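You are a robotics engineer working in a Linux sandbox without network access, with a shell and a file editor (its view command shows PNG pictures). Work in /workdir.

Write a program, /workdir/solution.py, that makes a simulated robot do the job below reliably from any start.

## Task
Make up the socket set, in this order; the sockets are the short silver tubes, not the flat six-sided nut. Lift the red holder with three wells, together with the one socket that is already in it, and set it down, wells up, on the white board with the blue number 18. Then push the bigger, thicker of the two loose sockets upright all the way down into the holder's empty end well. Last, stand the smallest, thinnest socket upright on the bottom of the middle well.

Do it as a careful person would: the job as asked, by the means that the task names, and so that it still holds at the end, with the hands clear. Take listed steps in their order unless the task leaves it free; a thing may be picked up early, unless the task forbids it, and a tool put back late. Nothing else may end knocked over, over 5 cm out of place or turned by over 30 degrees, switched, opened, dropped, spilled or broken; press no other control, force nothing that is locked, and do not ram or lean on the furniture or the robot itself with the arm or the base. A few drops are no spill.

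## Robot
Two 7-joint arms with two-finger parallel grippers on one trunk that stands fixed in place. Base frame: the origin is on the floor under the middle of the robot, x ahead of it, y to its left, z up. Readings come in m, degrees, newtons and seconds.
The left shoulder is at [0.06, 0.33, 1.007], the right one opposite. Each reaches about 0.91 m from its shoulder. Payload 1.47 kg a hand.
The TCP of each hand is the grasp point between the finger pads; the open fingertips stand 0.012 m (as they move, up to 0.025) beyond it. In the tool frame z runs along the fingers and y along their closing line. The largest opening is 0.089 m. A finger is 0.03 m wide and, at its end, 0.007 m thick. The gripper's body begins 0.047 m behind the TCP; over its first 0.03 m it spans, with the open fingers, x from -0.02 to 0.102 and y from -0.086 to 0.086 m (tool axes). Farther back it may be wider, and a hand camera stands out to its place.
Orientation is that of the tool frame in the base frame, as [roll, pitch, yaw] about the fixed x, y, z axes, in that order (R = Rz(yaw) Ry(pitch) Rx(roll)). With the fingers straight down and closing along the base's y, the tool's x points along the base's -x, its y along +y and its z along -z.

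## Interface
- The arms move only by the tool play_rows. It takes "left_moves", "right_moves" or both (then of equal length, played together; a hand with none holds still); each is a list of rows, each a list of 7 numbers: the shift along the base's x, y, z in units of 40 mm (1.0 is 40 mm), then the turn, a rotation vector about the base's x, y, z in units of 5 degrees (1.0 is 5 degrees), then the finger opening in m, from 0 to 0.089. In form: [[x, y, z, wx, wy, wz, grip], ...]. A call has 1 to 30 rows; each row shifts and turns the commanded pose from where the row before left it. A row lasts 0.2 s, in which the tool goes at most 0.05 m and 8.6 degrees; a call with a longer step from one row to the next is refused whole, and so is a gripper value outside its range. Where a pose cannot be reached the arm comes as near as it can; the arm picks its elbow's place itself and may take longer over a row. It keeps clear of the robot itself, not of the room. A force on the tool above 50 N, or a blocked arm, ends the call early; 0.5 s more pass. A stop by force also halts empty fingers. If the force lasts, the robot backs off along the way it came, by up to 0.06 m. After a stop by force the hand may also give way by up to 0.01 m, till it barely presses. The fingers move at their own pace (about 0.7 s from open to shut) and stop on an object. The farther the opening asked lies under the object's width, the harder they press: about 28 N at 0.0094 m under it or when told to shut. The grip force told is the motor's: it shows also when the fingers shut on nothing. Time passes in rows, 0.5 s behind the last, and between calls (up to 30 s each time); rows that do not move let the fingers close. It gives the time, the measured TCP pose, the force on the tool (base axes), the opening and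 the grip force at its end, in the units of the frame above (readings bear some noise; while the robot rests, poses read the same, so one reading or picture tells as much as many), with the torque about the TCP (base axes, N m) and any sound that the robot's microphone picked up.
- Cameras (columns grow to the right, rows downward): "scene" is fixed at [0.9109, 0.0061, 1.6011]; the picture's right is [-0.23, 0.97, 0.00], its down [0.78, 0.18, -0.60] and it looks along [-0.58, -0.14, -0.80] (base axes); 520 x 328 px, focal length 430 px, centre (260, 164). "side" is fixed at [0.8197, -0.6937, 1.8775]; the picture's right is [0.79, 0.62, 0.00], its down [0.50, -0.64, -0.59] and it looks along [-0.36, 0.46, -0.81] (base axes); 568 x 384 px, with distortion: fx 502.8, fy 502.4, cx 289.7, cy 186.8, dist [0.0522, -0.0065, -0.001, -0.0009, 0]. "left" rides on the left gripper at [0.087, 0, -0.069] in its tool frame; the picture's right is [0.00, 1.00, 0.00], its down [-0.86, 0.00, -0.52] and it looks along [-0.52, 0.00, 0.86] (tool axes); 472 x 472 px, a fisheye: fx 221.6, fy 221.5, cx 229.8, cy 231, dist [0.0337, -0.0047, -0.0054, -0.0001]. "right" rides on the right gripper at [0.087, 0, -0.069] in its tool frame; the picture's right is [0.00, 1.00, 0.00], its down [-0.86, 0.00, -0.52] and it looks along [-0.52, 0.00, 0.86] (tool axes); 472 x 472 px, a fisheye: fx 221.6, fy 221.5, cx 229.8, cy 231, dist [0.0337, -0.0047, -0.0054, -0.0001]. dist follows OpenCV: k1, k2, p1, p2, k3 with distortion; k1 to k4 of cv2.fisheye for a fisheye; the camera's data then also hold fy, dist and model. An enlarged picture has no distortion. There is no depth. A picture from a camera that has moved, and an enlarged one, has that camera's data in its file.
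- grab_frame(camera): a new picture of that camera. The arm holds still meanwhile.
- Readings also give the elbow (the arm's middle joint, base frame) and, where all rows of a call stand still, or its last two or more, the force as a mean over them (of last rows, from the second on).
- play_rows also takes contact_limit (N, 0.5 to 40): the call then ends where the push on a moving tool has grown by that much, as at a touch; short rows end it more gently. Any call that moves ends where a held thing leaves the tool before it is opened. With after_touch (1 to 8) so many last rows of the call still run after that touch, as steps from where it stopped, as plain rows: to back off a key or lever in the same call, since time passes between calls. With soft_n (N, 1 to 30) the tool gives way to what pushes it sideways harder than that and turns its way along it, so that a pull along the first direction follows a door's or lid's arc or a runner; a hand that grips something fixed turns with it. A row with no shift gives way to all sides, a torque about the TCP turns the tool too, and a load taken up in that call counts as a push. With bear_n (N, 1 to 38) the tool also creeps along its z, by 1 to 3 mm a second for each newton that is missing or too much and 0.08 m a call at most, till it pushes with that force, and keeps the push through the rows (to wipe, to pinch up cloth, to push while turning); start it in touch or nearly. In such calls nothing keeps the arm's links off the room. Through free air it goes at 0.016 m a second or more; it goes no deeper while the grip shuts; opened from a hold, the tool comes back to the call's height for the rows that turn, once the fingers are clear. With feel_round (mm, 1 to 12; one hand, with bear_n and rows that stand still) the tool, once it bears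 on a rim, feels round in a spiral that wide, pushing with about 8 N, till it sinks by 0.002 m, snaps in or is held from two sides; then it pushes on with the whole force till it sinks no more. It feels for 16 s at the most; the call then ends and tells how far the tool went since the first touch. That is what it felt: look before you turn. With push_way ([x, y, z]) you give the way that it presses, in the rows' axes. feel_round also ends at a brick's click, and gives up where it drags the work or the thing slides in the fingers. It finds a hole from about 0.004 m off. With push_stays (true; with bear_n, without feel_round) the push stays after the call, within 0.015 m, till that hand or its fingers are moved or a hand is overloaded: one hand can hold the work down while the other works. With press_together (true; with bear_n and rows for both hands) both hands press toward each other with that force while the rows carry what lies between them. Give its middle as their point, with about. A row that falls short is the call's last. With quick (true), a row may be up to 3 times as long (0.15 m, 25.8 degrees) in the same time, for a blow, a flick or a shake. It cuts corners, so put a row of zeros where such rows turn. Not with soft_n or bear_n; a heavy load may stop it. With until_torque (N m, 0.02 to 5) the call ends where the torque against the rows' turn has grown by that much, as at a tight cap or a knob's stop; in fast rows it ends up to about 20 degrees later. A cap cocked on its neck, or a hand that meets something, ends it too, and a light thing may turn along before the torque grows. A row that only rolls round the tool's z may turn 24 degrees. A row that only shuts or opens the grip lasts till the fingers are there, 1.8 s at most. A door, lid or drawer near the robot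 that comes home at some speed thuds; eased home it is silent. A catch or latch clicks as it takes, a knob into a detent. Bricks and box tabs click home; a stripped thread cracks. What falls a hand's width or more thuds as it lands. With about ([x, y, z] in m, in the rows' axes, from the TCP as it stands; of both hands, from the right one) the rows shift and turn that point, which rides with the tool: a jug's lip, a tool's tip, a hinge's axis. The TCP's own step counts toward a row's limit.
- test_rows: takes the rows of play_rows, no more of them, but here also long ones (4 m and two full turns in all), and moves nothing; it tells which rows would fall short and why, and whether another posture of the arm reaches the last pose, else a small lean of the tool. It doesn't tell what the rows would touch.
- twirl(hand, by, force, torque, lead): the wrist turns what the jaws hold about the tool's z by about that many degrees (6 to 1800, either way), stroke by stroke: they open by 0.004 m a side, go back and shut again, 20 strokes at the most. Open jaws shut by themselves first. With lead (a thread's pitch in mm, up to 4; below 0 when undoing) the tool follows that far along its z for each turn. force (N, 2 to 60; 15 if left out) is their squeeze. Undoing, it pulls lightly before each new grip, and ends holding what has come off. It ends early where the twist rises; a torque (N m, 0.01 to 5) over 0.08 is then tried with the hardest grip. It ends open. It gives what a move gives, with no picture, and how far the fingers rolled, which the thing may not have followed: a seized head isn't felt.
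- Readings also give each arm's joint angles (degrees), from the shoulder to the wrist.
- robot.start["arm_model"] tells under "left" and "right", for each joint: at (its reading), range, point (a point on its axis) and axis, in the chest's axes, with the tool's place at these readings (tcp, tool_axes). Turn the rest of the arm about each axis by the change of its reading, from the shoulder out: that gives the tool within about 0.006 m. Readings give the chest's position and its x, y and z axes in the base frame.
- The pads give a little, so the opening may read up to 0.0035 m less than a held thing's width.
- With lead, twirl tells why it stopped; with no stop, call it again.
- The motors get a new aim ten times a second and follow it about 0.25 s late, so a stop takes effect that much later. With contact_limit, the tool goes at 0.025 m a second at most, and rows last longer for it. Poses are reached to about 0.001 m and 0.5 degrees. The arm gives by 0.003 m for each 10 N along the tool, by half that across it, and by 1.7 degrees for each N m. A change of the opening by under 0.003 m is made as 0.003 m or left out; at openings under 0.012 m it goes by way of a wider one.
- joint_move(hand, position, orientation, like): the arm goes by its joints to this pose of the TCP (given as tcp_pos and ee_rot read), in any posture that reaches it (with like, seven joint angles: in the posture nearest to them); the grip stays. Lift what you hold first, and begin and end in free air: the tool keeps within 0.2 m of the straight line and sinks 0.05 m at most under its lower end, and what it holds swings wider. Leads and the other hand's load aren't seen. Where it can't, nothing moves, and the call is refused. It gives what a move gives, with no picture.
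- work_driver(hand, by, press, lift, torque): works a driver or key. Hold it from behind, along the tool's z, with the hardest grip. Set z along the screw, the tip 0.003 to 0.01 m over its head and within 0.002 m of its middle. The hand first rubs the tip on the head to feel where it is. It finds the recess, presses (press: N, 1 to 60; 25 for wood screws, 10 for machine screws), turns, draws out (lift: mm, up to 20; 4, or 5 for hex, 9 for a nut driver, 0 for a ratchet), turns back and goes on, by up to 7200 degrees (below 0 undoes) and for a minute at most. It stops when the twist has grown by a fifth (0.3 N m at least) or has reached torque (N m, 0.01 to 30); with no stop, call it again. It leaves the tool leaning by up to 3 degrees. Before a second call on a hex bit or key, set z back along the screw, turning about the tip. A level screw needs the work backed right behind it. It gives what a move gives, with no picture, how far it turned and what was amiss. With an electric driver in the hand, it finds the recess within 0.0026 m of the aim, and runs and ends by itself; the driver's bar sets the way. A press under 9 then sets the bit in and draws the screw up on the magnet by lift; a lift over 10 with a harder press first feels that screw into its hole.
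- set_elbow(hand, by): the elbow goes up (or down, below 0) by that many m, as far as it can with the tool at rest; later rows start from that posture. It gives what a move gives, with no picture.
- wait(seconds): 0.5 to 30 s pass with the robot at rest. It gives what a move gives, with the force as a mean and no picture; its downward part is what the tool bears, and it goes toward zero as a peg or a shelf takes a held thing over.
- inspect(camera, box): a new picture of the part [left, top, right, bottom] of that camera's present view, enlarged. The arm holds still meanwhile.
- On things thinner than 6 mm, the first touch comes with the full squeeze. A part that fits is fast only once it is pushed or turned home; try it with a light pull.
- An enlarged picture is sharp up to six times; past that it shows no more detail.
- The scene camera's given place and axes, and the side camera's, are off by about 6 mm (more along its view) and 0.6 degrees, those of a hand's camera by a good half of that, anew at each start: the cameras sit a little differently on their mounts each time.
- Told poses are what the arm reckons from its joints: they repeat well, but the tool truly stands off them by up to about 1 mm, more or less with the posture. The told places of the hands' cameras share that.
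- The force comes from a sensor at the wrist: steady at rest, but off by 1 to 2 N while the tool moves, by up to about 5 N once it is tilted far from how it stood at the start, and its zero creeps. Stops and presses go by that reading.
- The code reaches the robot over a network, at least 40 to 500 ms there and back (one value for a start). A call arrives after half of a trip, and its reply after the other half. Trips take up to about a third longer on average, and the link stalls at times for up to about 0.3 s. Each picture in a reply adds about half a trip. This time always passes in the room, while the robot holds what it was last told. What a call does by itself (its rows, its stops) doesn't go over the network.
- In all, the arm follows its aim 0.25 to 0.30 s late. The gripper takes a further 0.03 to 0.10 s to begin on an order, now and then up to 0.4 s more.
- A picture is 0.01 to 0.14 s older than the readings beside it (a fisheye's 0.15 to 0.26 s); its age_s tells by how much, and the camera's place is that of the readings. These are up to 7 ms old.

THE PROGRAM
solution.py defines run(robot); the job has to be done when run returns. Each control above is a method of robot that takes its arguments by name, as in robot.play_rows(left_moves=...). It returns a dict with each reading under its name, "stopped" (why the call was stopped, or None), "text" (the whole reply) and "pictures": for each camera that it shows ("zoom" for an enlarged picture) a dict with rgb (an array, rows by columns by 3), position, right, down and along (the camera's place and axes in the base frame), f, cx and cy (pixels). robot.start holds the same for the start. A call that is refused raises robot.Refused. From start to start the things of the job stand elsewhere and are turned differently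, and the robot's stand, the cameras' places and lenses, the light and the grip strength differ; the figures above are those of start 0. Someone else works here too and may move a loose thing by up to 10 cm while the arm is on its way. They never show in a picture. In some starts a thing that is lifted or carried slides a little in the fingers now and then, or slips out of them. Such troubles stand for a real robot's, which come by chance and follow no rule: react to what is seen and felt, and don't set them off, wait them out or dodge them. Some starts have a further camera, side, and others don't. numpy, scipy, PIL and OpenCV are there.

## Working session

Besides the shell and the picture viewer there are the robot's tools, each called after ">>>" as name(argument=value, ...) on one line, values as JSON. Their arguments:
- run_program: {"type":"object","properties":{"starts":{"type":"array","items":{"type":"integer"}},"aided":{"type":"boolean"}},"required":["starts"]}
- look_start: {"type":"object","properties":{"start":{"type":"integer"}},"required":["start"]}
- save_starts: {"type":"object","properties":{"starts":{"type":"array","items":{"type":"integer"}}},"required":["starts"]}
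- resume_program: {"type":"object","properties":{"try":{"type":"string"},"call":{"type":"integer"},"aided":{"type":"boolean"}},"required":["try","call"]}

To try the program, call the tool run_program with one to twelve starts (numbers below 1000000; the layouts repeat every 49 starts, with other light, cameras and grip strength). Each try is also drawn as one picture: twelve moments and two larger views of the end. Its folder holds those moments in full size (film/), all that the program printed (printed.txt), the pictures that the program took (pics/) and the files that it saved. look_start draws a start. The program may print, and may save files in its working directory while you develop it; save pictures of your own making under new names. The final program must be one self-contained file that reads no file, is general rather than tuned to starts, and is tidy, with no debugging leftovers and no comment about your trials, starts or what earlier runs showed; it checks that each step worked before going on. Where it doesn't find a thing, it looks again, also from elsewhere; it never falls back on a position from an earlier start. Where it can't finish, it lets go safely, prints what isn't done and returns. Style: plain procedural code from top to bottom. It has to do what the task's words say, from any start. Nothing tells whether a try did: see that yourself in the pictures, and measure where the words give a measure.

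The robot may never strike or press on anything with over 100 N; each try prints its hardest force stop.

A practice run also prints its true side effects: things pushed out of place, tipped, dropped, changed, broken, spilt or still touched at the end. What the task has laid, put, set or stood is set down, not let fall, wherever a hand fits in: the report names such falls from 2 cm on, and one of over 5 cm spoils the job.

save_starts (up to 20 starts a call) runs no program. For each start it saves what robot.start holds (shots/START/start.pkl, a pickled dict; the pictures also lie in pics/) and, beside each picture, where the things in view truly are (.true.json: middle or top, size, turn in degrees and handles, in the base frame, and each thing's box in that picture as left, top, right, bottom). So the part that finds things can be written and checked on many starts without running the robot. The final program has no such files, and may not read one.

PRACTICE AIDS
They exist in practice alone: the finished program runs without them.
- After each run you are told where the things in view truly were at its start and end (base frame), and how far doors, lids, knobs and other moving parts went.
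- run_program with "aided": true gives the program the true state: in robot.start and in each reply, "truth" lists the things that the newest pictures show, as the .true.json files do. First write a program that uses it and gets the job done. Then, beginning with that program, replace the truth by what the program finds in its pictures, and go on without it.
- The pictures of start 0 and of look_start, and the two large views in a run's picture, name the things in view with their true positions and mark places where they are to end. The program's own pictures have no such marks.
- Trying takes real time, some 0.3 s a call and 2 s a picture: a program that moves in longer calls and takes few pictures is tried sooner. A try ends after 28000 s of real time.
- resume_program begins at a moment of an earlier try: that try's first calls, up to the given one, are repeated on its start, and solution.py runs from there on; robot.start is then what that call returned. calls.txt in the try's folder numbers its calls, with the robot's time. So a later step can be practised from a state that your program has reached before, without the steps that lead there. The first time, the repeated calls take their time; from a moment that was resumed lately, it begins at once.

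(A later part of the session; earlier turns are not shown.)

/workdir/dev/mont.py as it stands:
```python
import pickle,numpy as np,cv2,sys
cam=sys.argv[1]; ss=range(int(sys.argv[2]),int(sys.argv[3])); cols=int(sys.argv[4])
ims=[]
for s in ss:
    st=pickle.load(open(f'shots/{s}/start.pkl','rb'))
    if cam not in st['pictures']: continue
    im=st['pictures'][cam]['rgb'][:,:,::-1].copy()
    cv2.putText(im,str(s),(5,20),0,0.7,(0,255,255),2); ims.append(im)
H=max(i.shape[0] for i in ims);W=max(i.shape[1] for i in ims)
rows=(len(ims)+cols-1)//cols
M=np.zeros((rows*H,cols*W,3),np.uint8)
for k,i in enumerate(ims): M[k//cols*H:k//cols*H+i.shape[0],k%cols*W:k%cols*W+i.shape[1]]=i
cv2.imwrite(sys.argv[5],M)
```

View /workdir/dev/m1.png

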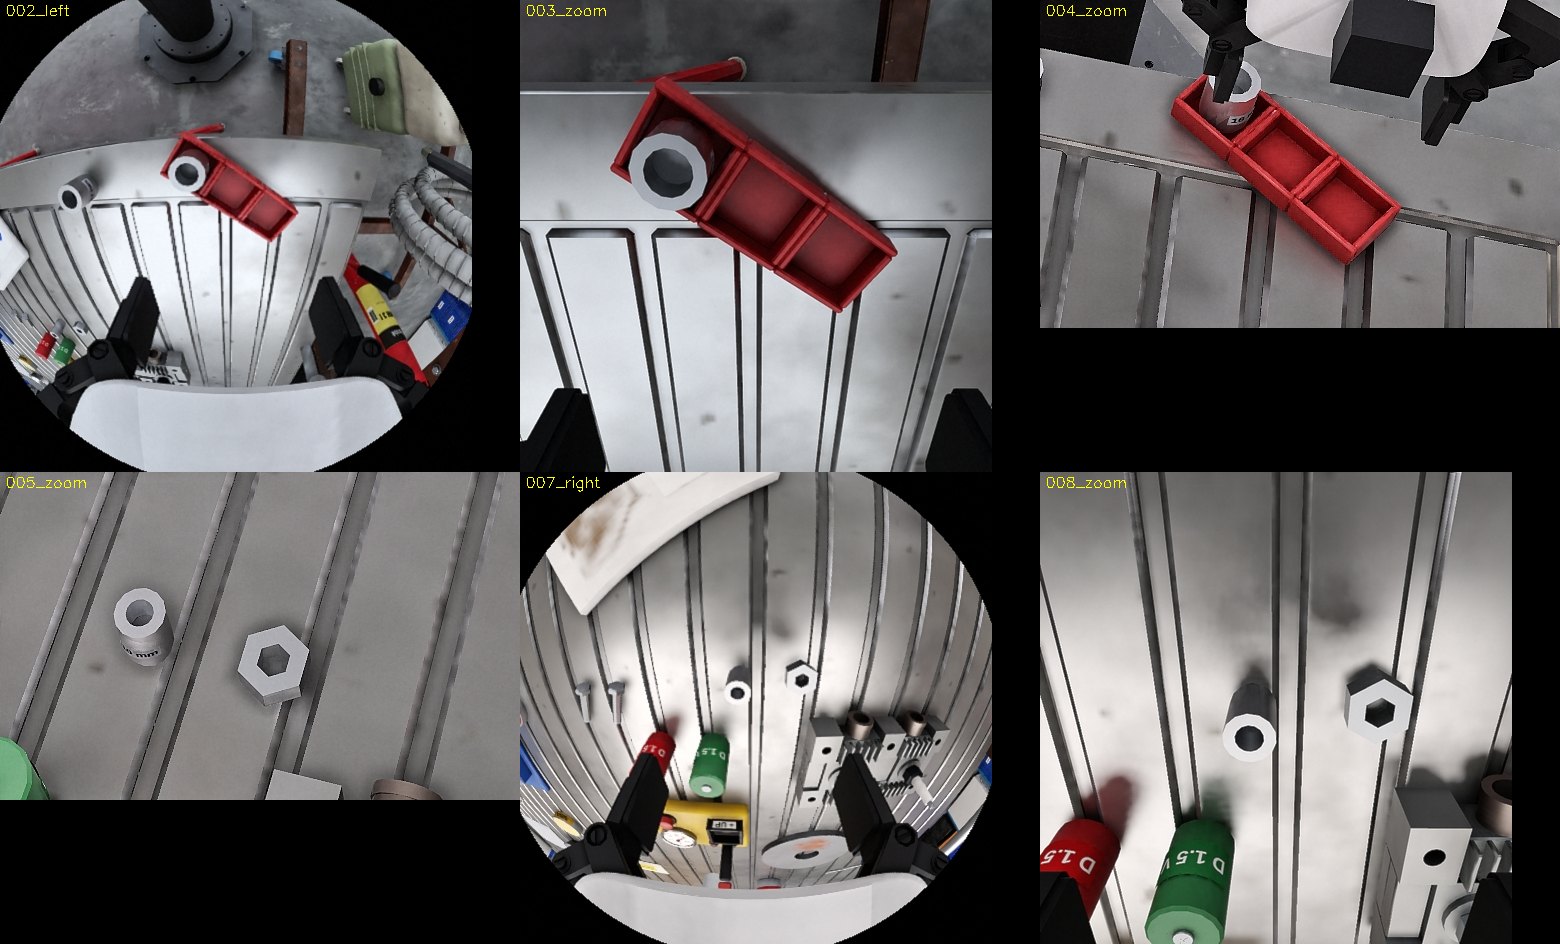

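View /workdir/dev/m2.png

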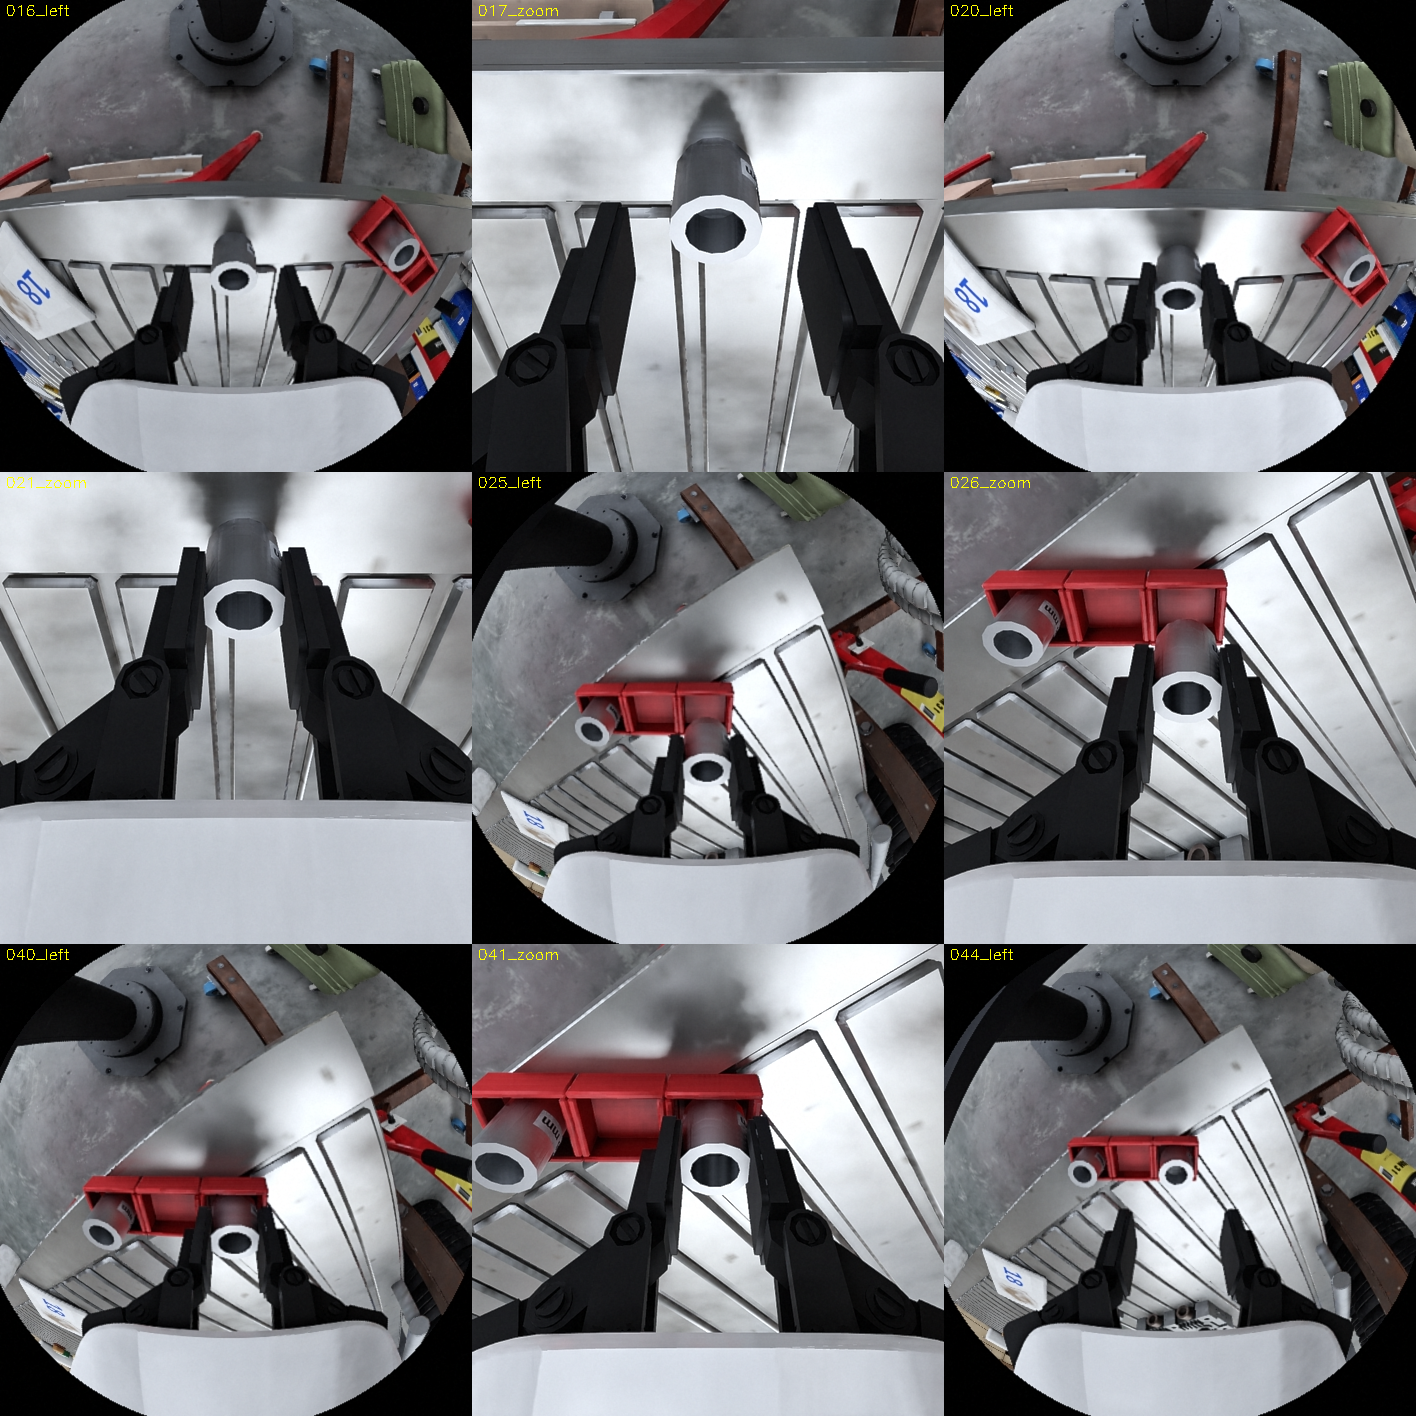

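```bash
cd /workdir; cat > dev/lib.py <<'E'
import json,glob,pickle,numpy as np,cv2
def truth(s):
    th={}
    for f in glob.glob(f'/workdir/shots/{s}/pics/*.true.json'):
        for t in json.load(open(f))['things']:
            th[(t['name'],tuple(t.get('centre',t.get('top',[]))))]=t
    return list(th.values())
def start(s): return pickle.load(open(f'/workdir/shots/{s}/start.pkl','rb'))
def loadpic(path):
    d=json.load(open(path[:-4]+'.json'))
    for k in('position','right','down','along','dist'):
        if k in d: d[k]=np.array(d[k])
    d['rgb']=cv2.imread(path)[:,:,::-1].copy()
    return d
E
cd dev; python3 - <<'E'
from lib import *
seen=set()
for s in range(35):
    T=truth(s)
    ref=[t for t in T if t['name']=='cylinder head']
    off=np.array(ref[0]['centre'])-[0.76,-0.03,0.799] if ref else None
    for t in T:
        if off is not None and t['name'] not in seen and 'socket' not in t['name']:
            seen.add(t['name']); print(s,off.round(2),{k:v for k,v in t.items() if k!='box'})
L=np.array([0.06,0.33]);R=np.array([0.06,-0.33])
for s in range(35):
    T=truth(s); o=f'{s:2d} '
    for n,w in(('socket holder',.04),('number board',.2),('socket',.026),('socket',.018)):
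        t=[t for t in T if t['name']==n and t['size'][0]==w][0]; c=np.array(t['centre'][:2])
        o+=f'| {n[-6:]}{w*1000:.0f} L{np.linalg.norm(c-L):.2f} R{np.linalg.norm(c-R):.2f} '
    print(o)
E
cd ..; python3 dev/mont.py side 0 12 3 dev/m1.png
```

```text
0 [0. 0. 0.] {'name': 'number board', 'centre': [0.487, -0.271, 0.786], 'size': [0.2, 0.14, 0.012], 'yaw': -60.0, 'tilt': 0, 'foot_top_z': [0.78, 0.792]}
0 [0. 0. 0.] {'name': 'old spark plug', 'centre': [0.76, 0.015, 0.829], 'size': [0.02, 0.024, 0.066], 'yaw': -90.0, 'tilt': 0, 'foot_top_z': [0.796, 0.862]}
0 [0. 0. 0.] {'name': 'nut', 'centre': [0.66, -0.13, 0.786], 'size': [0.025, 0.029, 0.013], 'yaw': -90.0, 'tilt': 0, 'foot_top_z': [0.78, 0.793]}
0 [0. 0. 0.] {'name': 'cylinder head', 'centre': [0.76, -0.03, 0.799], 'size': [0.17, 0.126, 0.038], 'yaw': -90.0, 'tilt': 0, 'foot_top_z': [0.78, 0.818]}
0 [0. 0. 0.] {'name': 'new spark plug', 'centre': [0.76, -0.075, 0.829], 'size': [0.02, 0.024, 0.066], 'yaw': -90.0, 'tilt': 0, 'foot_top_z': [0.796, 0.862]}
2 [0. 0. 0.] {'name': 'bolt', 'centre': [0.687, -0.308, 0.787], 'size': [0.016, 0.018, 0.046], 'yaw': 160.0, 'tilt': 94, 'foot_top_z': [0.777, 0.796]}
2 [0. 0. 0.] {'name': 'torch battery', 'centre': [0.74, -0.21, 0.81], 'size': [0.031, 0.031, 0.06], 'yaw': -90.0, 'tilt': 0, 'foot_top_z': [0.78, 0.84]}
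5 [-0.05  0.05  0.  ] {'name': 'battery tester test button', 'centre': [0.817, -0.24, 0.811], 'handles': [[0.817, -0.24, 0.817]], 'moves': 'slides', 'axis': [0.0, 0.0, -1.0], 'now': -0.0, 'shut_open': [0.0, 0.005]}
6 [0. 0. 0.] {'name': 'crane pump lever', 'centre': [0.64, 0.413, 0.635], 'handles': [[0.6, 0.405, 0.72]], 'moves': 'turns', 'axis': [0.0, -1.0, 0.0], 'pivot': [0.74, 0.435, 0.44], 'now': -0.0, 'shut_open': [0.0, 40.0]}
12 [-0.05  0.05  0.  ] {'name': 'dry ball bearing', 'centre': [0.65, -0.47, 0.787], 'size': [0.044, 0.044, 0.014], 'yaw': -90.0, 'tilt': 0, 'foot_top_z': [0.78, 0.794]}
13 [ 0.   -0.05  0.  ] {'name': 'battery tester contact arm', 'centre': [0.93, -0.256, 0.9], 'handles': [[0.949, -0.256, 0.898]], 'moves': 'turns', 'axis': [0.0, 1.0, 0.0], 'pivot': [0.916, -0.256, 0.874], 'now': 100.0, 'shut_open': [0.0, 100.0]}
20 [0.05 0.   0.  ] {'name': 'coiled vacuum hose', 'centre': [0.489, 0.706, 0.69], 'size': [0.478, 0.222, 0.55], 'yaw': -78.0, 'tilt': 14, 'foot_top_z': [0.363, 1.017]}
20 [0.05 0.   0.  ] {'name': 'workshop vacuum switch', 'centre': [0.152, 0.789, 0.628], 'handles': [[0.152, 0.789, 0.634]], 'moves': 'turns', 'axis': [0.0, 0.0, -1.0], 'pivot': [0.152, 0.789, 0.615], 'now': 0.0, 'shut_open': [0.0, 90.0]}
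 0 | holder40 L0.40 R0.59 |  board200 L0.74 R0.43 | socket26 L0.48 R0.48 | socket18 L0.79 R0.62 
 1 | holder40 L0.43 R0.65 |  board200 L0.61 R0.44 | socket26 L0.48 R0.52 | socket18 L0.62 R0.74 
 2 | holder40 L0.46 R0.71 |  board200 L0.70 R0.44 | socket26 L0.48 R0.62 | socket18 L0.80 R0.62 
 3 | holder40 L0.43 R0.61 |  board200 L0.67 R0.53 | socket26 L0.63 R0.65 | socket18 L0.61 R0.73 
 4 | holder40 L0.57 R0.73 |  board200 L0.80 R0.46 | socket26 L0.56 R0.54 | socket18 L0.75 R0.84 
 5 | holder40 L0.53 R0.70 |  board200 L0.61 R0.37 | socket26 L0.38 R0.54 | socket18 L0.56 R0.66 
 6 | holder40 L0.59 R0.74 |  board200 L0.67 R0.46 | socket26 L0.65 R0.63 | socket18 L0.65 R0.73 
 7 | holder40 L0.46 R0.71 |  board200 L0.61 R0.45 | socket26 L0.56 R0.72 | socket18 L0.66 R0.63 
 8 | holder40 L0.39 R0.71 |  board200 L0.74 R0.40 | socket26 L0.39 R0.56 | socket18 L0.56 R0.72 
 9 | holder40 L0.40 R0.56 |  board200 L0.59 R0.36 | socket26 L0.37 R0.43 | socket18 L0.80 R0.79 
10 | holder40 L0.50 R0.69 |  board200 L0.61 R0.50 | socket26 L0.71 R0.68 | socket18 L0.98 R0.85 
11 | holder40 L0.46 R0.61 |  board200 L0.75 R0.42 | socket26 L0.58 R0.51 | socket18 L0.82 R0.60 
12 | holder40 L0.39 R0.54 |  board200 L0.54 R0.42 | socket26 L0.64 R0.56 | socket18 L0.64 R0.63 
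13 | holder40 L0.66 R0.73 |  board200 L0.60 R0.42 | socket26 L0.43 R0.50 | socket18 L0.89 R0.83 
14 | holder40 L0.40 R0.60 |  board200 L0.69 R0.38 | socket26 L0.34 R0.51 | socket18 L0.74 R0.83 
15 | holder40 L0.58 R0.72 |  board200 L0.82 R0.46 | socket26 L0.62 R0.62 | socket18 L0.69 R0.65 
16 | holder40 L0.48 R0.65 |  board200 L0.66 R0.44 | socket26 L0.60 R0.60 | socket18 L0.62 R0.70 
17 | holder40 L0.63 R0.75 |  board200 L0.76 R0.40 | socket26 L0.48 R0.64 | socket18 L0.91 R0.82 
18 | holder40 L0.49 R0.69 |  board200 L0.84 R0.51 | socket26 L0.60 R0.66 | socket18 L0.96 R0.79 
19 | holder40 L0.54 R0.67 |  board200 L0.71 R0.51 | socket26 L0.53 R0.54 | socket18 L0.71 R0.78 
20 | holder40 L0.60 R0.82 |  board200 L0.71 R0.52 | socket26 L0.52 R0.66 | socket18 L0.73 R0.88 
21 | holder40 L0.46 R0.74 |  board200 L0.80 R0.49 | socket26 L0.58 R0.56 | socket18 L0.82 R0.90 
22 | holder40 L0.55 R0.74 |  board200 L0.78 R0.47 | socket26 L0.57 R0.57 | socket18 L0.83 R0.66 
23 | holder40 L0.51 R0.68 |  board200 L0.72 R0.38 | socket26 L0.62 R0.65 | socket18 L0.83 R0.65 
24 | holder40 L0.46 R0.69 |  board200 L0.79 R0.49 | socket26 L0.57 R0.59 | socket18 L0.76 R0.63 
25 | holder40 L0.34 R0.65 |  board200 L0.62 R0.43 | socket26 L0.38 R0.53 | socket18 L0.82 R0.83 
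26 | holder40 L0.78 R0.90 |  board200 L0.69 R0.57 | socket26 L0.62 R0.66 | socket18 L0.91 R0.79 
27 | holder40 L0.58 R0.68 |  board200 L0.81 R0.48 | socket26 L0.51 R0.48 | socket18 L0.72 R0.63 
28 | holder40 L0.63 R0.78 |  board200 L0.65 R0.41 | socket26 L0.53 R0.46 | socket18 L0.83 R0.63 
29 | holder40 L0.50 R0.72 |  board200 L0.80 R0.40 | socket26 L0.42 R0.54 | socket18 L0.89 R0.73 
30 | holder40 L0.58 R0.82 |  board200 L0.79 R0.44 | socket26 L0.62 R0.52 | socket18 L0.70 R0.78 
31 | holder40 L0.65 R0.82 |  board200 L0.87 R0.49 | socket26 L0.53 R0.59 | socket18 L0.86 R0.66 
32 | holder40 L0.67 R0.78 |  board200 L0.87 R0.52 | socket26 L0.46 R0.54 | socket18 L0.85 R0.71 
33 | holder40 L0.62 R0.69 |  board200 L0.77 R0.51 | socket26 L0.64 R0.58 | socket18 L0.79 R0.69 
34 | holder40 L0.41 R0.65 |  board200 L0.69 R0.44 | socket26 L0.59 R0.59 | socket18 L0.62 R0.75 
```

View /workdir/dev/m1.png

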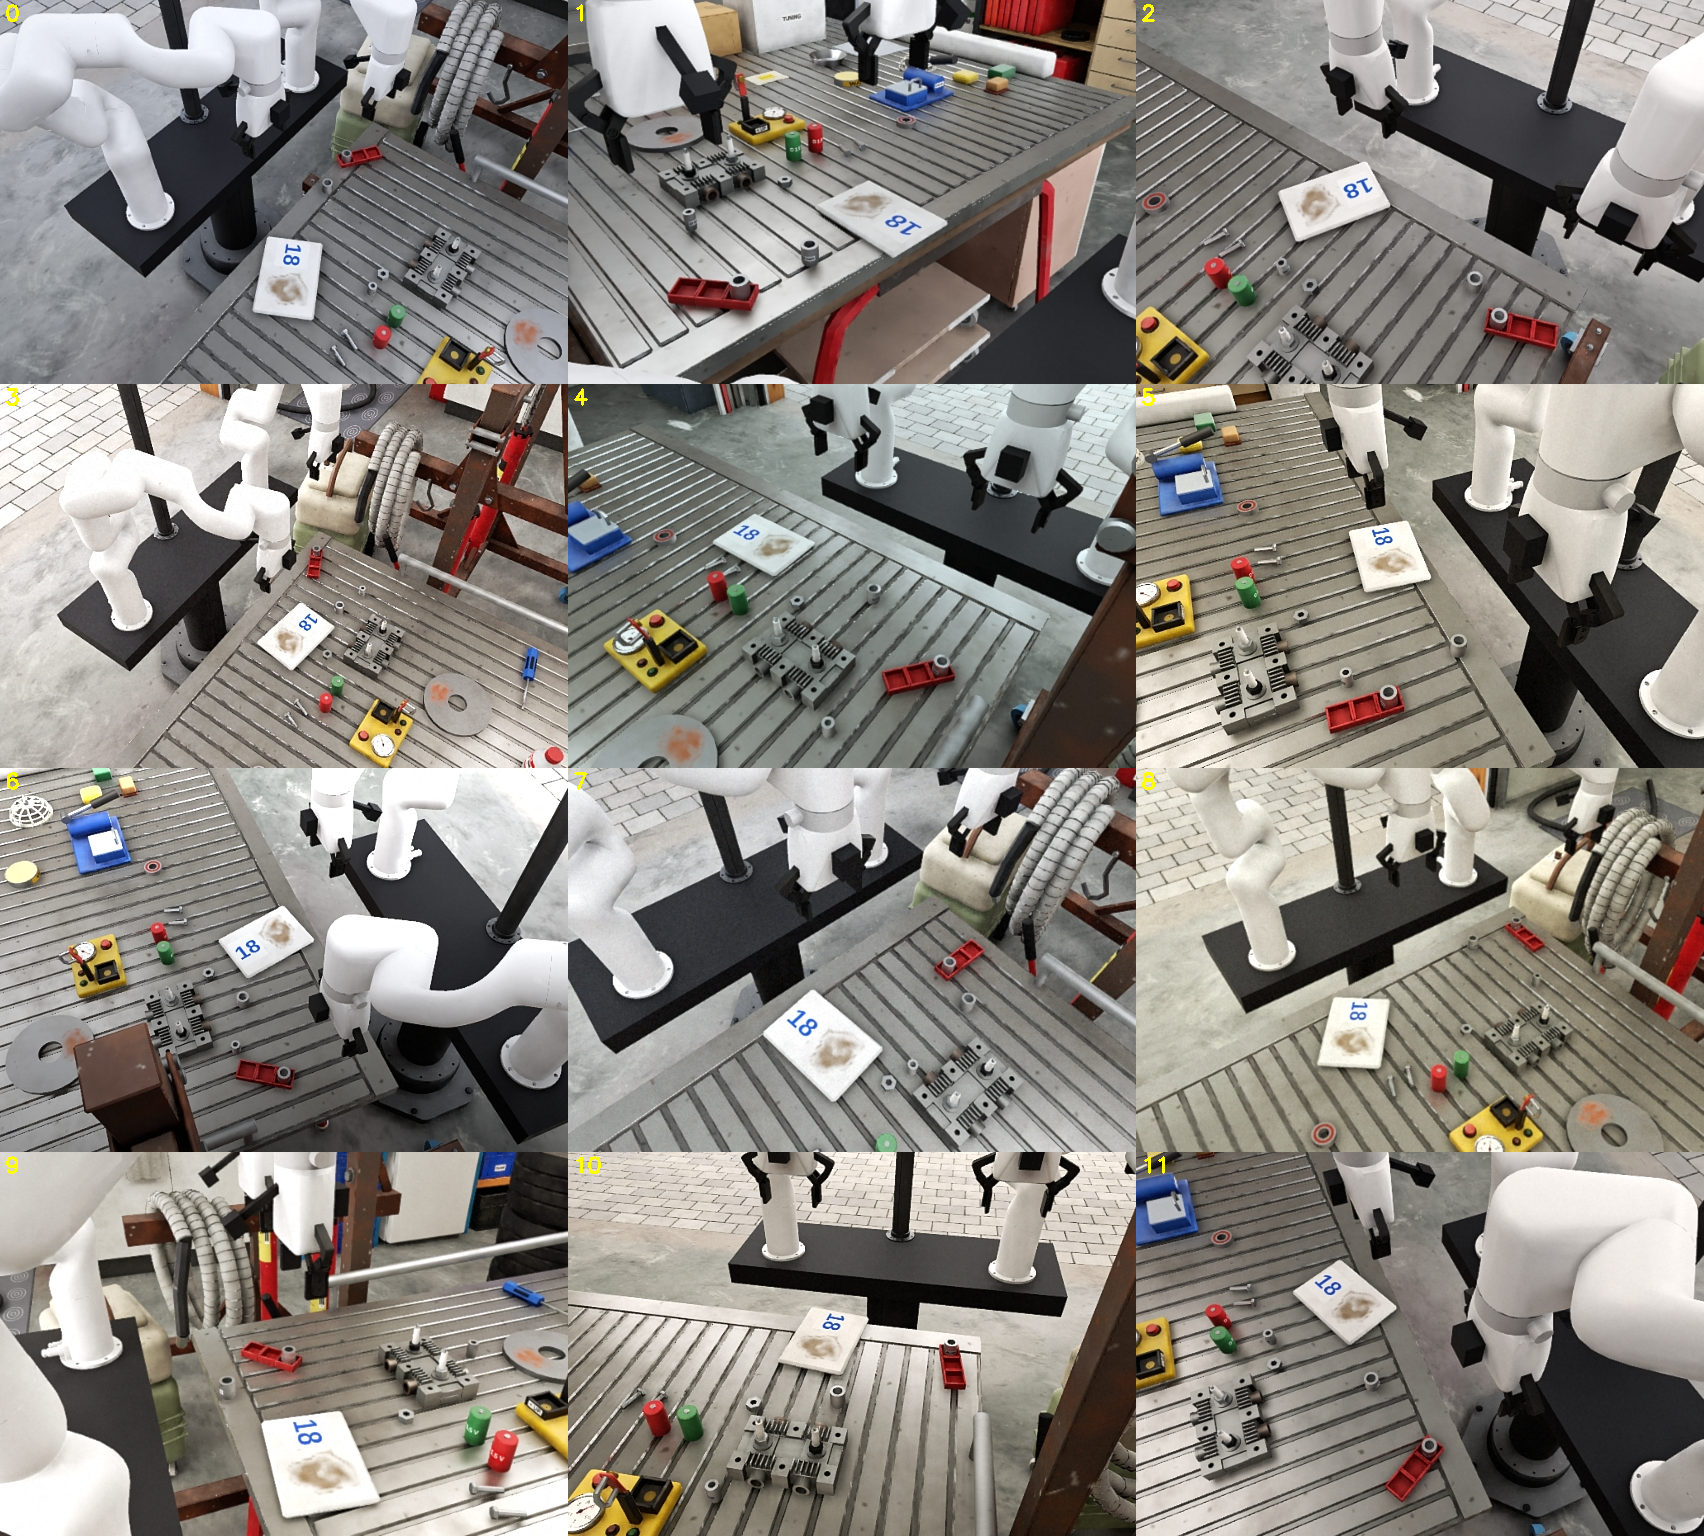

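```bash
cd /workdir/dev; cat >> lib.py <<'E'
def project(pic,P):
    d=np.asarray(P,float)-pic['position']
    x,y,z=d@pic['right'],d@pic['down'],d@pic['along']
    k=pic.get('dist')
    if pic.get('model')=='fisheye':
        r=np.hypot(x,y)+1e-12; t=np.arctan2(r,z); t2=t*t
        s=t*(1+t2*(k[0]+t2*(k[1]+t2*(k[2]+t2*k[3]))))/r; u,v=x*s,y*s
    else:
        u,v=x/z,y/z
        if k is not None:
            r2=u*u+v*v; s=1+r2*(k[0]+r2*(k[1]+r2*k[4]))
            u,v=u*s+2*k[2]*u*v+k[3]*(r2+2*u*u),v*s+k[2]*(r2+2*v*v)+2*k[3]*u*v
    return np.stack([pic['cx']+pic['f']*u,pic['cy']+pic.get('fy',pic['f'])*v],-1)
def ortho(pic,x0,x1,y0,y1,z,res):
    X,Y=np.meshgrid(np.arange(x0,x1,res),np.arange(y0,y1,res),indexing='ij')
    uv=project(pic,np.stack([X,Y,np.full_like(X,z)],-1)).astype(np.float32)
    return cv2.remap(pic['rgb'],uv[...,0],uv[...,1],cv2.INTER_CUBIC)
def triang(obs,x0=(0.6,0,0.9)):
    from scipy.optimize import least_squares
    r=least_squares(lambda p:np.concatenate([project(c,p)-uv for c,uv in obs]),x0)
    return r.x.round(3),r.fun.round(1)
E
python3 - <<'E'
from lib import *
for s in range(35):
    for t in truth(s):
        if t['name']=='crane boom': print(s,t,[u['centre'] for u in truth(s) if u['name']=='cylinder head'])
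P=start(0)['pictures']
print(triang([(P['side'],(482,161)),(P['left'],(298,329))]))
P=start(3)['pictures']
print(triang([(P['side'],(408,563-384)),(P['scene'],(404,584-328))]))
E
cd ..; python3 - <<'E'
import pickle,cv2,numpy as np
ims=[]
for s,c,b in((5,'side',(150,0,450,280)),(11,'side',(130,0,430,280)),(1,'side',(0,0,300,280)),(4,'side',(240,0,540,280))):
    im=pickle.load(open(f'shots/{s}/start.pkl','rb'))['pictures'][c]['rgb'][b[1]:b[3],b[0]:b[2],::-1]
    ims.append(cv2.resize(im,None,fx=1.6,fy=1.6,interpolation=cv2.INTER_CUBIC))
cv2.imwrite('dev/m1.png',np.hstack(ims))
E
```

```text
32 {'name': 'crane boom', 'centre': [0.795, 0.763, 1.135], 'moves': 'slides', 'axis': [0.0, 0.0, 1.0], 'now': -0.0, 'shut_open': [0.0, 0.09], 'box': [223, 75, 467, 488]} []
(array([0.7  , 0.273, 0.844]), array([ 0.3, -0.4, -0.3, -0.2]))
(array([0.706, 0.238, 0.896]), array([-3.8, -5.4, -0.2,  3.9]))
```

View /workdir/dev/m1.png

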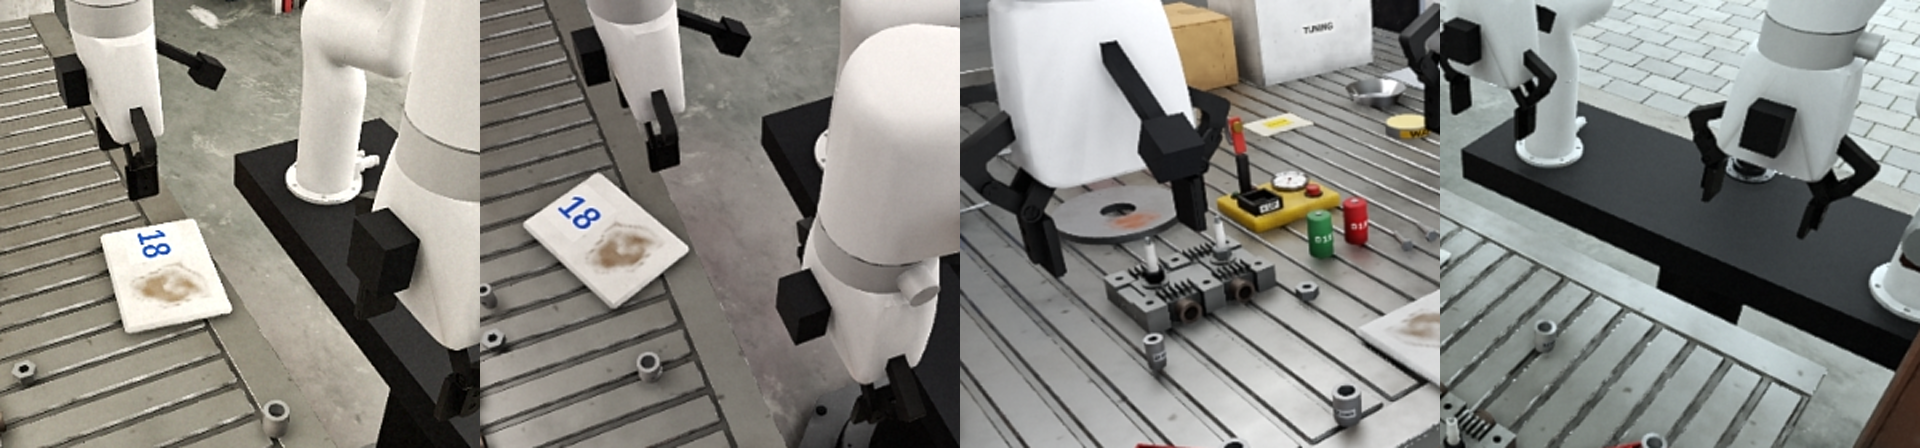

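```bash
cd /workdir/dev; python3 - <<'E'
from lib import *
from scipy.spatial.transform import Rotation as Rot
for s in range(0,35,3):
    st=start(s); o=f'{s:2d}'
    for h in('left','right'):
        R=Rot.from_euler('xyz',st[h+'_ee_rot'],degrees=True).as_matrix(); p=np.array(st[h+'_tcp_pos']); c=st['pictures'][h]
        o+=f" | {(R.T@(c['position']-p)*1000).round(1)} {(R.T@c['along']).round(4)} f{c['f']} {c['cx']} {c['cy']} {c['rgb'].shape[0]} {c['dist'][0]}"
    print(o)
for s in range(0,35,4):
    st=start(s); print(s,[(k,c['rgb'].shape[:2],c['f'],c.get('model')) for k,c in st['pictures'].items()])
E
cd ..; cat > dev/collect1.py <<'E'
import numpy as np, pickle, time
from scipy.spatial.transform import Rotation as Rot
SH={'left':np.array([0.06,0.33]),'right':np.array([0.06,-0.33])}
def Rt(phi,th=0):
    return Rot.from_euler('ZY',[phi,-th],degrees=True).as_matrix()@np.diag([1.,-1,-1])
def wrap(a): return (a+180)%360-180
def run(robot):
    r=robot.start; log=[]
    T=r['truth']
    def pose(h): return np.array(r[h+'_tcp_pos']), Rot.from_euler('xyz',r[h+'_ee_rot'],degrees=True).as_matrix()
    def az(h,p): return np.degrees(np.arctan2(p[1]-SH[h][1],p[0]-SH[h][0]))
    def go(goals,g=0.089,**k):
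        nonlocal r
        plan={};n=1
        for h,(p1,phi1,th1) in goals.items():
            p0,R0=pose(h); p1=np.array(p1)
            phi0=np.degrees(np.arctan2(R0[0,1],-R0[1,1])); th0=np.degrees(np.arcsin(R0[2,0]))
            ref=az(h,p0)+wrap(phi0-az(h,p0))
            if abs(wrap(phi0-az(h,p0)))>120:
                j7=r[h+'_joint angles'][6]*(1 if h=='left' else -1); ref=az(h,p0)+j7+wrap(phi0-az(h,p0)-j7)
            phi1=az(h,p1)+wrap(phi1-az(h,p1))
            plan[h]=(p0,R0,ref,th0,p1,phi1,th1)
            n=max(n,int(np.ceil(max(np.linalg.norm(p1-p0)/0.04,(abs(phi1-ref)+abs(th1-th0))/8))))
        rows={}
        for h,(p0,R0,a0,t0,p1,a1,t1) in plan.items():
            rs=[];Rp=R0
            for i in range(1,n+1):
                R=Rt(a0+(a1-a0)*i/n,t0+(t1-t0)*i/n)
                rs.append([*((p1-p0)/n/0.04),*(Rot.from_matrix(R@Rp.T).as_rotvec(degrees=True)/5),g]);Rp=R
            rows[h+'_moves']=rs+[[0]*6+[g]]*3
        for i in range(0,n+3,30): r=robot.play_rows(**{a:b[i:i+30] for a,b in rows.items()},**k)
        for h in goals: print(h,np.round(goals[h][0],3),goals[h][1:],r[h+'_tcp_pos'],r[h+'_ee_rot'],r[h+'_joint angles'],r[h+'_elbow'],r['stopped'],r['clock'])
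    def snap(c,tag,box=None):
        q=robot.grab_frame(camera=c) if box is None else robot.inspect(camera=c,box=box)
        log.append(dict(tag=tag,cam=c,pic=list(q['pictures'].values())[0],r={k:v for k,v in r.items() if k not in('pictures','truth','text')},truth=q.get('truth')))
    for x,yl,yr,th in((0.40,0.22,-0.22,0),(0.52,0.22,-0.22,0),(0.64,0.22,-0.22,10),(0.76,0.22,-0.22,25)):
        go({'left':([x,yl,0.98],0,th),'right':([x,yr,0.98],0,th)}); snap('left','survey'); snap('right','survey')
    for x,th in((0.76,25),(0.64,10),(0.52,0),(0.40,0)):
        go({'left':([x if x<0.6 else 0.5,0.3,0.98],0,0),'right':([x,-0.05,0.98],0,th)}); snap('right','survey')
    go({'left':([0.35,0.33,1.0],0,0),'right':([0.35,-0.4,1.0],0,0)})
    snap('scene','park')
    b=[t for t in T if t['name']=='socket' and t['size'][0]==0.026][0]['centre']
    for h in('left','right'):
        a=az(h,b); d=np.linalg.norm(np.array(b[:2])-SH[h])
        p=np.array([b[0],b[1],0.90]); p[:2]-=max(0,d-0.66)*(p[:2]-SH[h])/d
        go({h:(p+[0,0,0.04],a,0)}); snap(h,'ba')
        for da,dz,g in((120,0,0.089),(40,0,0.06),(-40,0,0.04),(-120,0,0.02)):
            go({h:(p+[0,0,dz],a+da,0)},g); go({h:(p+[0,0,dz],a+da,0)},g); snap(h,'ba')
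            snap(h,'bazoom',[110,150,360,400])
        go({h:([0.35,0.33 if h=='left' else -0.4,1.0],0,0)})
    pickle.dump(log,open('log.pkl','wb'))
E
cp dev/collect1.py solution.py
```

```text
 0 | [ 85.3  -1.2 -68.8] [-5.165e-01 -8.000e-04  8.563e-01] f221.6 229.8 231.0 472 0.0337 | [ 86.   -0.2 -69.3] [-0.5161 -0.001   0.8565] f221.6 229.8 231.0 472 0.0337
 3 | [ 85.7  -0.6 -68.9] [-5.168e-01 -6.000e-04  8.561e-01] f221.6 229.8 231.0 472 0.0337 | [ 86.3  -0.3 -69.3] [-5.162e-01 -7.000e-04  8.565e-01] f221.6 229.8 231.0 472 0.0337
 6 | [ 87.5  -1.  -68.6] [-5.178e-01  1.000e-04  8.555e-01] f221.6 229.8 231.0 472 0.0337 | [ 87.2  -0.4 -69.1] [-0.5173  0.001   0.8558] f221.6 229.8 231.0 472 0.0337
 9 | [ 87.7  -1.2 -68.8] [-5.177e-01  3.000e-04  8.555e-01] f221.6 229.8 231.0 472 0.0337 | [ 87.3  -0.7 -69.3] [-5.172e-01  8.000e-04  8.558e-01] f221.6 229.8 231.0 472 0.0337
12 | [ 87.5  -0.5 -68.9] [-5.160e-01 -5.000e-04  8.566e-01] f221.6 229.8 231.0 472 0.0337 | [ 86.6  -0.4 -69.3] [-5.163e-01 -6.000e-04  8.564e-01] f221.6 229.8 231.0 472 0.0337
15 | [ 86.4   1.6 -68.6] [-0.5173  0.0009  0.8558] f221.6 229.8 231.0 472 0.0337 | [ 86.8   0.6 -68.9] [-0.5169  0.0013  0.856 ] f221.6 229.8 231.0 472 0.0337
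18 | [ 88.4  -0.3 -69. ] [-5.165e-01  6.000e-04  8.563e-01] f221.6 229.8 231.0 472 0.0337 | [ 87.2  -0.5 -69.1] [-0.5169  0.0014  0.856 ] f221.6 229.8 231.0 472 0.0337
21 | [ 86.3   1.2 -69. ] [-0.5177  0.0016  0.8555] f221.6 229.8 231.0 472 0.0337 | [ 86.4   0.7 -68.9] [-5.189e-01  6.000e-04  8.549e-01] f221.6 229.8 231.0 472 0.0337
24 | [ 86.4  -1.4 -69.2] [-0.5174 -0.0024  0.8557] f221.6 229.8 231.0 472 0.0337 | [ 86.3  -0.3 -68.9] [-0.5177 -0.0019  0.8557] f221.6 229.8 231.0 472 0.0337
27 | [ 87.1  -1.5 -68.9] [-5.169e-01  5.000e-04  8.560e-01] f221.6 229.8 231.0 472 0.0337 | [ 86.3  -0.8 -69.5] [-5.168e-01  3.000e-04  8.562e-01] f221.6 229.8 231.0 472 0.0337
30 | [ 87.8  -0.4 -68.9] [-0.5168 -0.002   0.8561] f221.6 229.8 231.0 472 0.0337 | [ 85.3  -0.4 -65.4] [-0.517  -0.0016  0.8559] f221.6 229.8 231.0 472 0.0337
33 | [ 85.3   0.  -68.9] [-0.5164 -0.0014  0.8564] f221.6 229.8 231.0 472 0.0337 | [ 86.1   0.2 -68.9] [-0.5165 -0.0013  0.8563] f221.6 229.8 231.0 472 0.0337
0 [('scene', (328, 520), 430.4, None), ('right', (472, 472), 221.6, 'fisheye'), ('left', (472, 472), 221.6, 'fisheye'), ('side', (384, 568), 502.8, 'radial')]
4 [('scene', (328, 520), 450.6, None), ('right', (472, 472), 221.6, 'fisheye'), ('left', (472, 472), 221.6, 'fisheye'), ('side', (384, 568), 428.4, 'radial')]
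8 [('scene', (328, 520), 426.3, None), ('right', (472, 472), 221.6, 'fisheye'), ('left', (472, 472), 221.6, 'fisheye'), ('side', (384, 568), 521.9, 'radial')]
12 [('scene', (328, 520), 386.6, None), ('right', (472, 472), 221.6, 'fisheye'), ('left', (472, 472), 221.6, 'fisheye'), ('side', (384, 568), 450.4, 'radial')]
16 [('scene', (328, 520), 441.8, None), ('right', (472, 472), 221.6, 'fisheye'), ('left', (472, 472), 221.6, 'fisheye'), ('side', (384, 568), 521.9, 'radial')]
20 [('scene', (328, 520), 339.4, None), ('right', (472, 472), 221.6, 'fisheye'), ('left', (472, 472), 221.6, 'fisheye'), ('side', (384, 568), 474.0, 'radial')]
24 [('scene', (328, 520), 336.5, None), ('right', (472, 472), 221.6, 'fisheye'), ('left', (472, 472), 221.6, 'fisheye'), ('side', (384, 568), 485.4, 'radial')]
28 [('scene', (328, 520), 330.0, None), ('right', (472, 472), 221.6, 'fisheye'), ('left', (472, 472), 221.6, 'fisheye'), ('side', (384, 568), 521.9, 'radial')]
32 [('scene', (328, 520), 313.8, None), ('right', (472, 472), 221.6, 'fisheye'), ('left', (472, 472), 221.6, 'fisheye'), ('side', (384, 568), 521.9, 'radial')]
```

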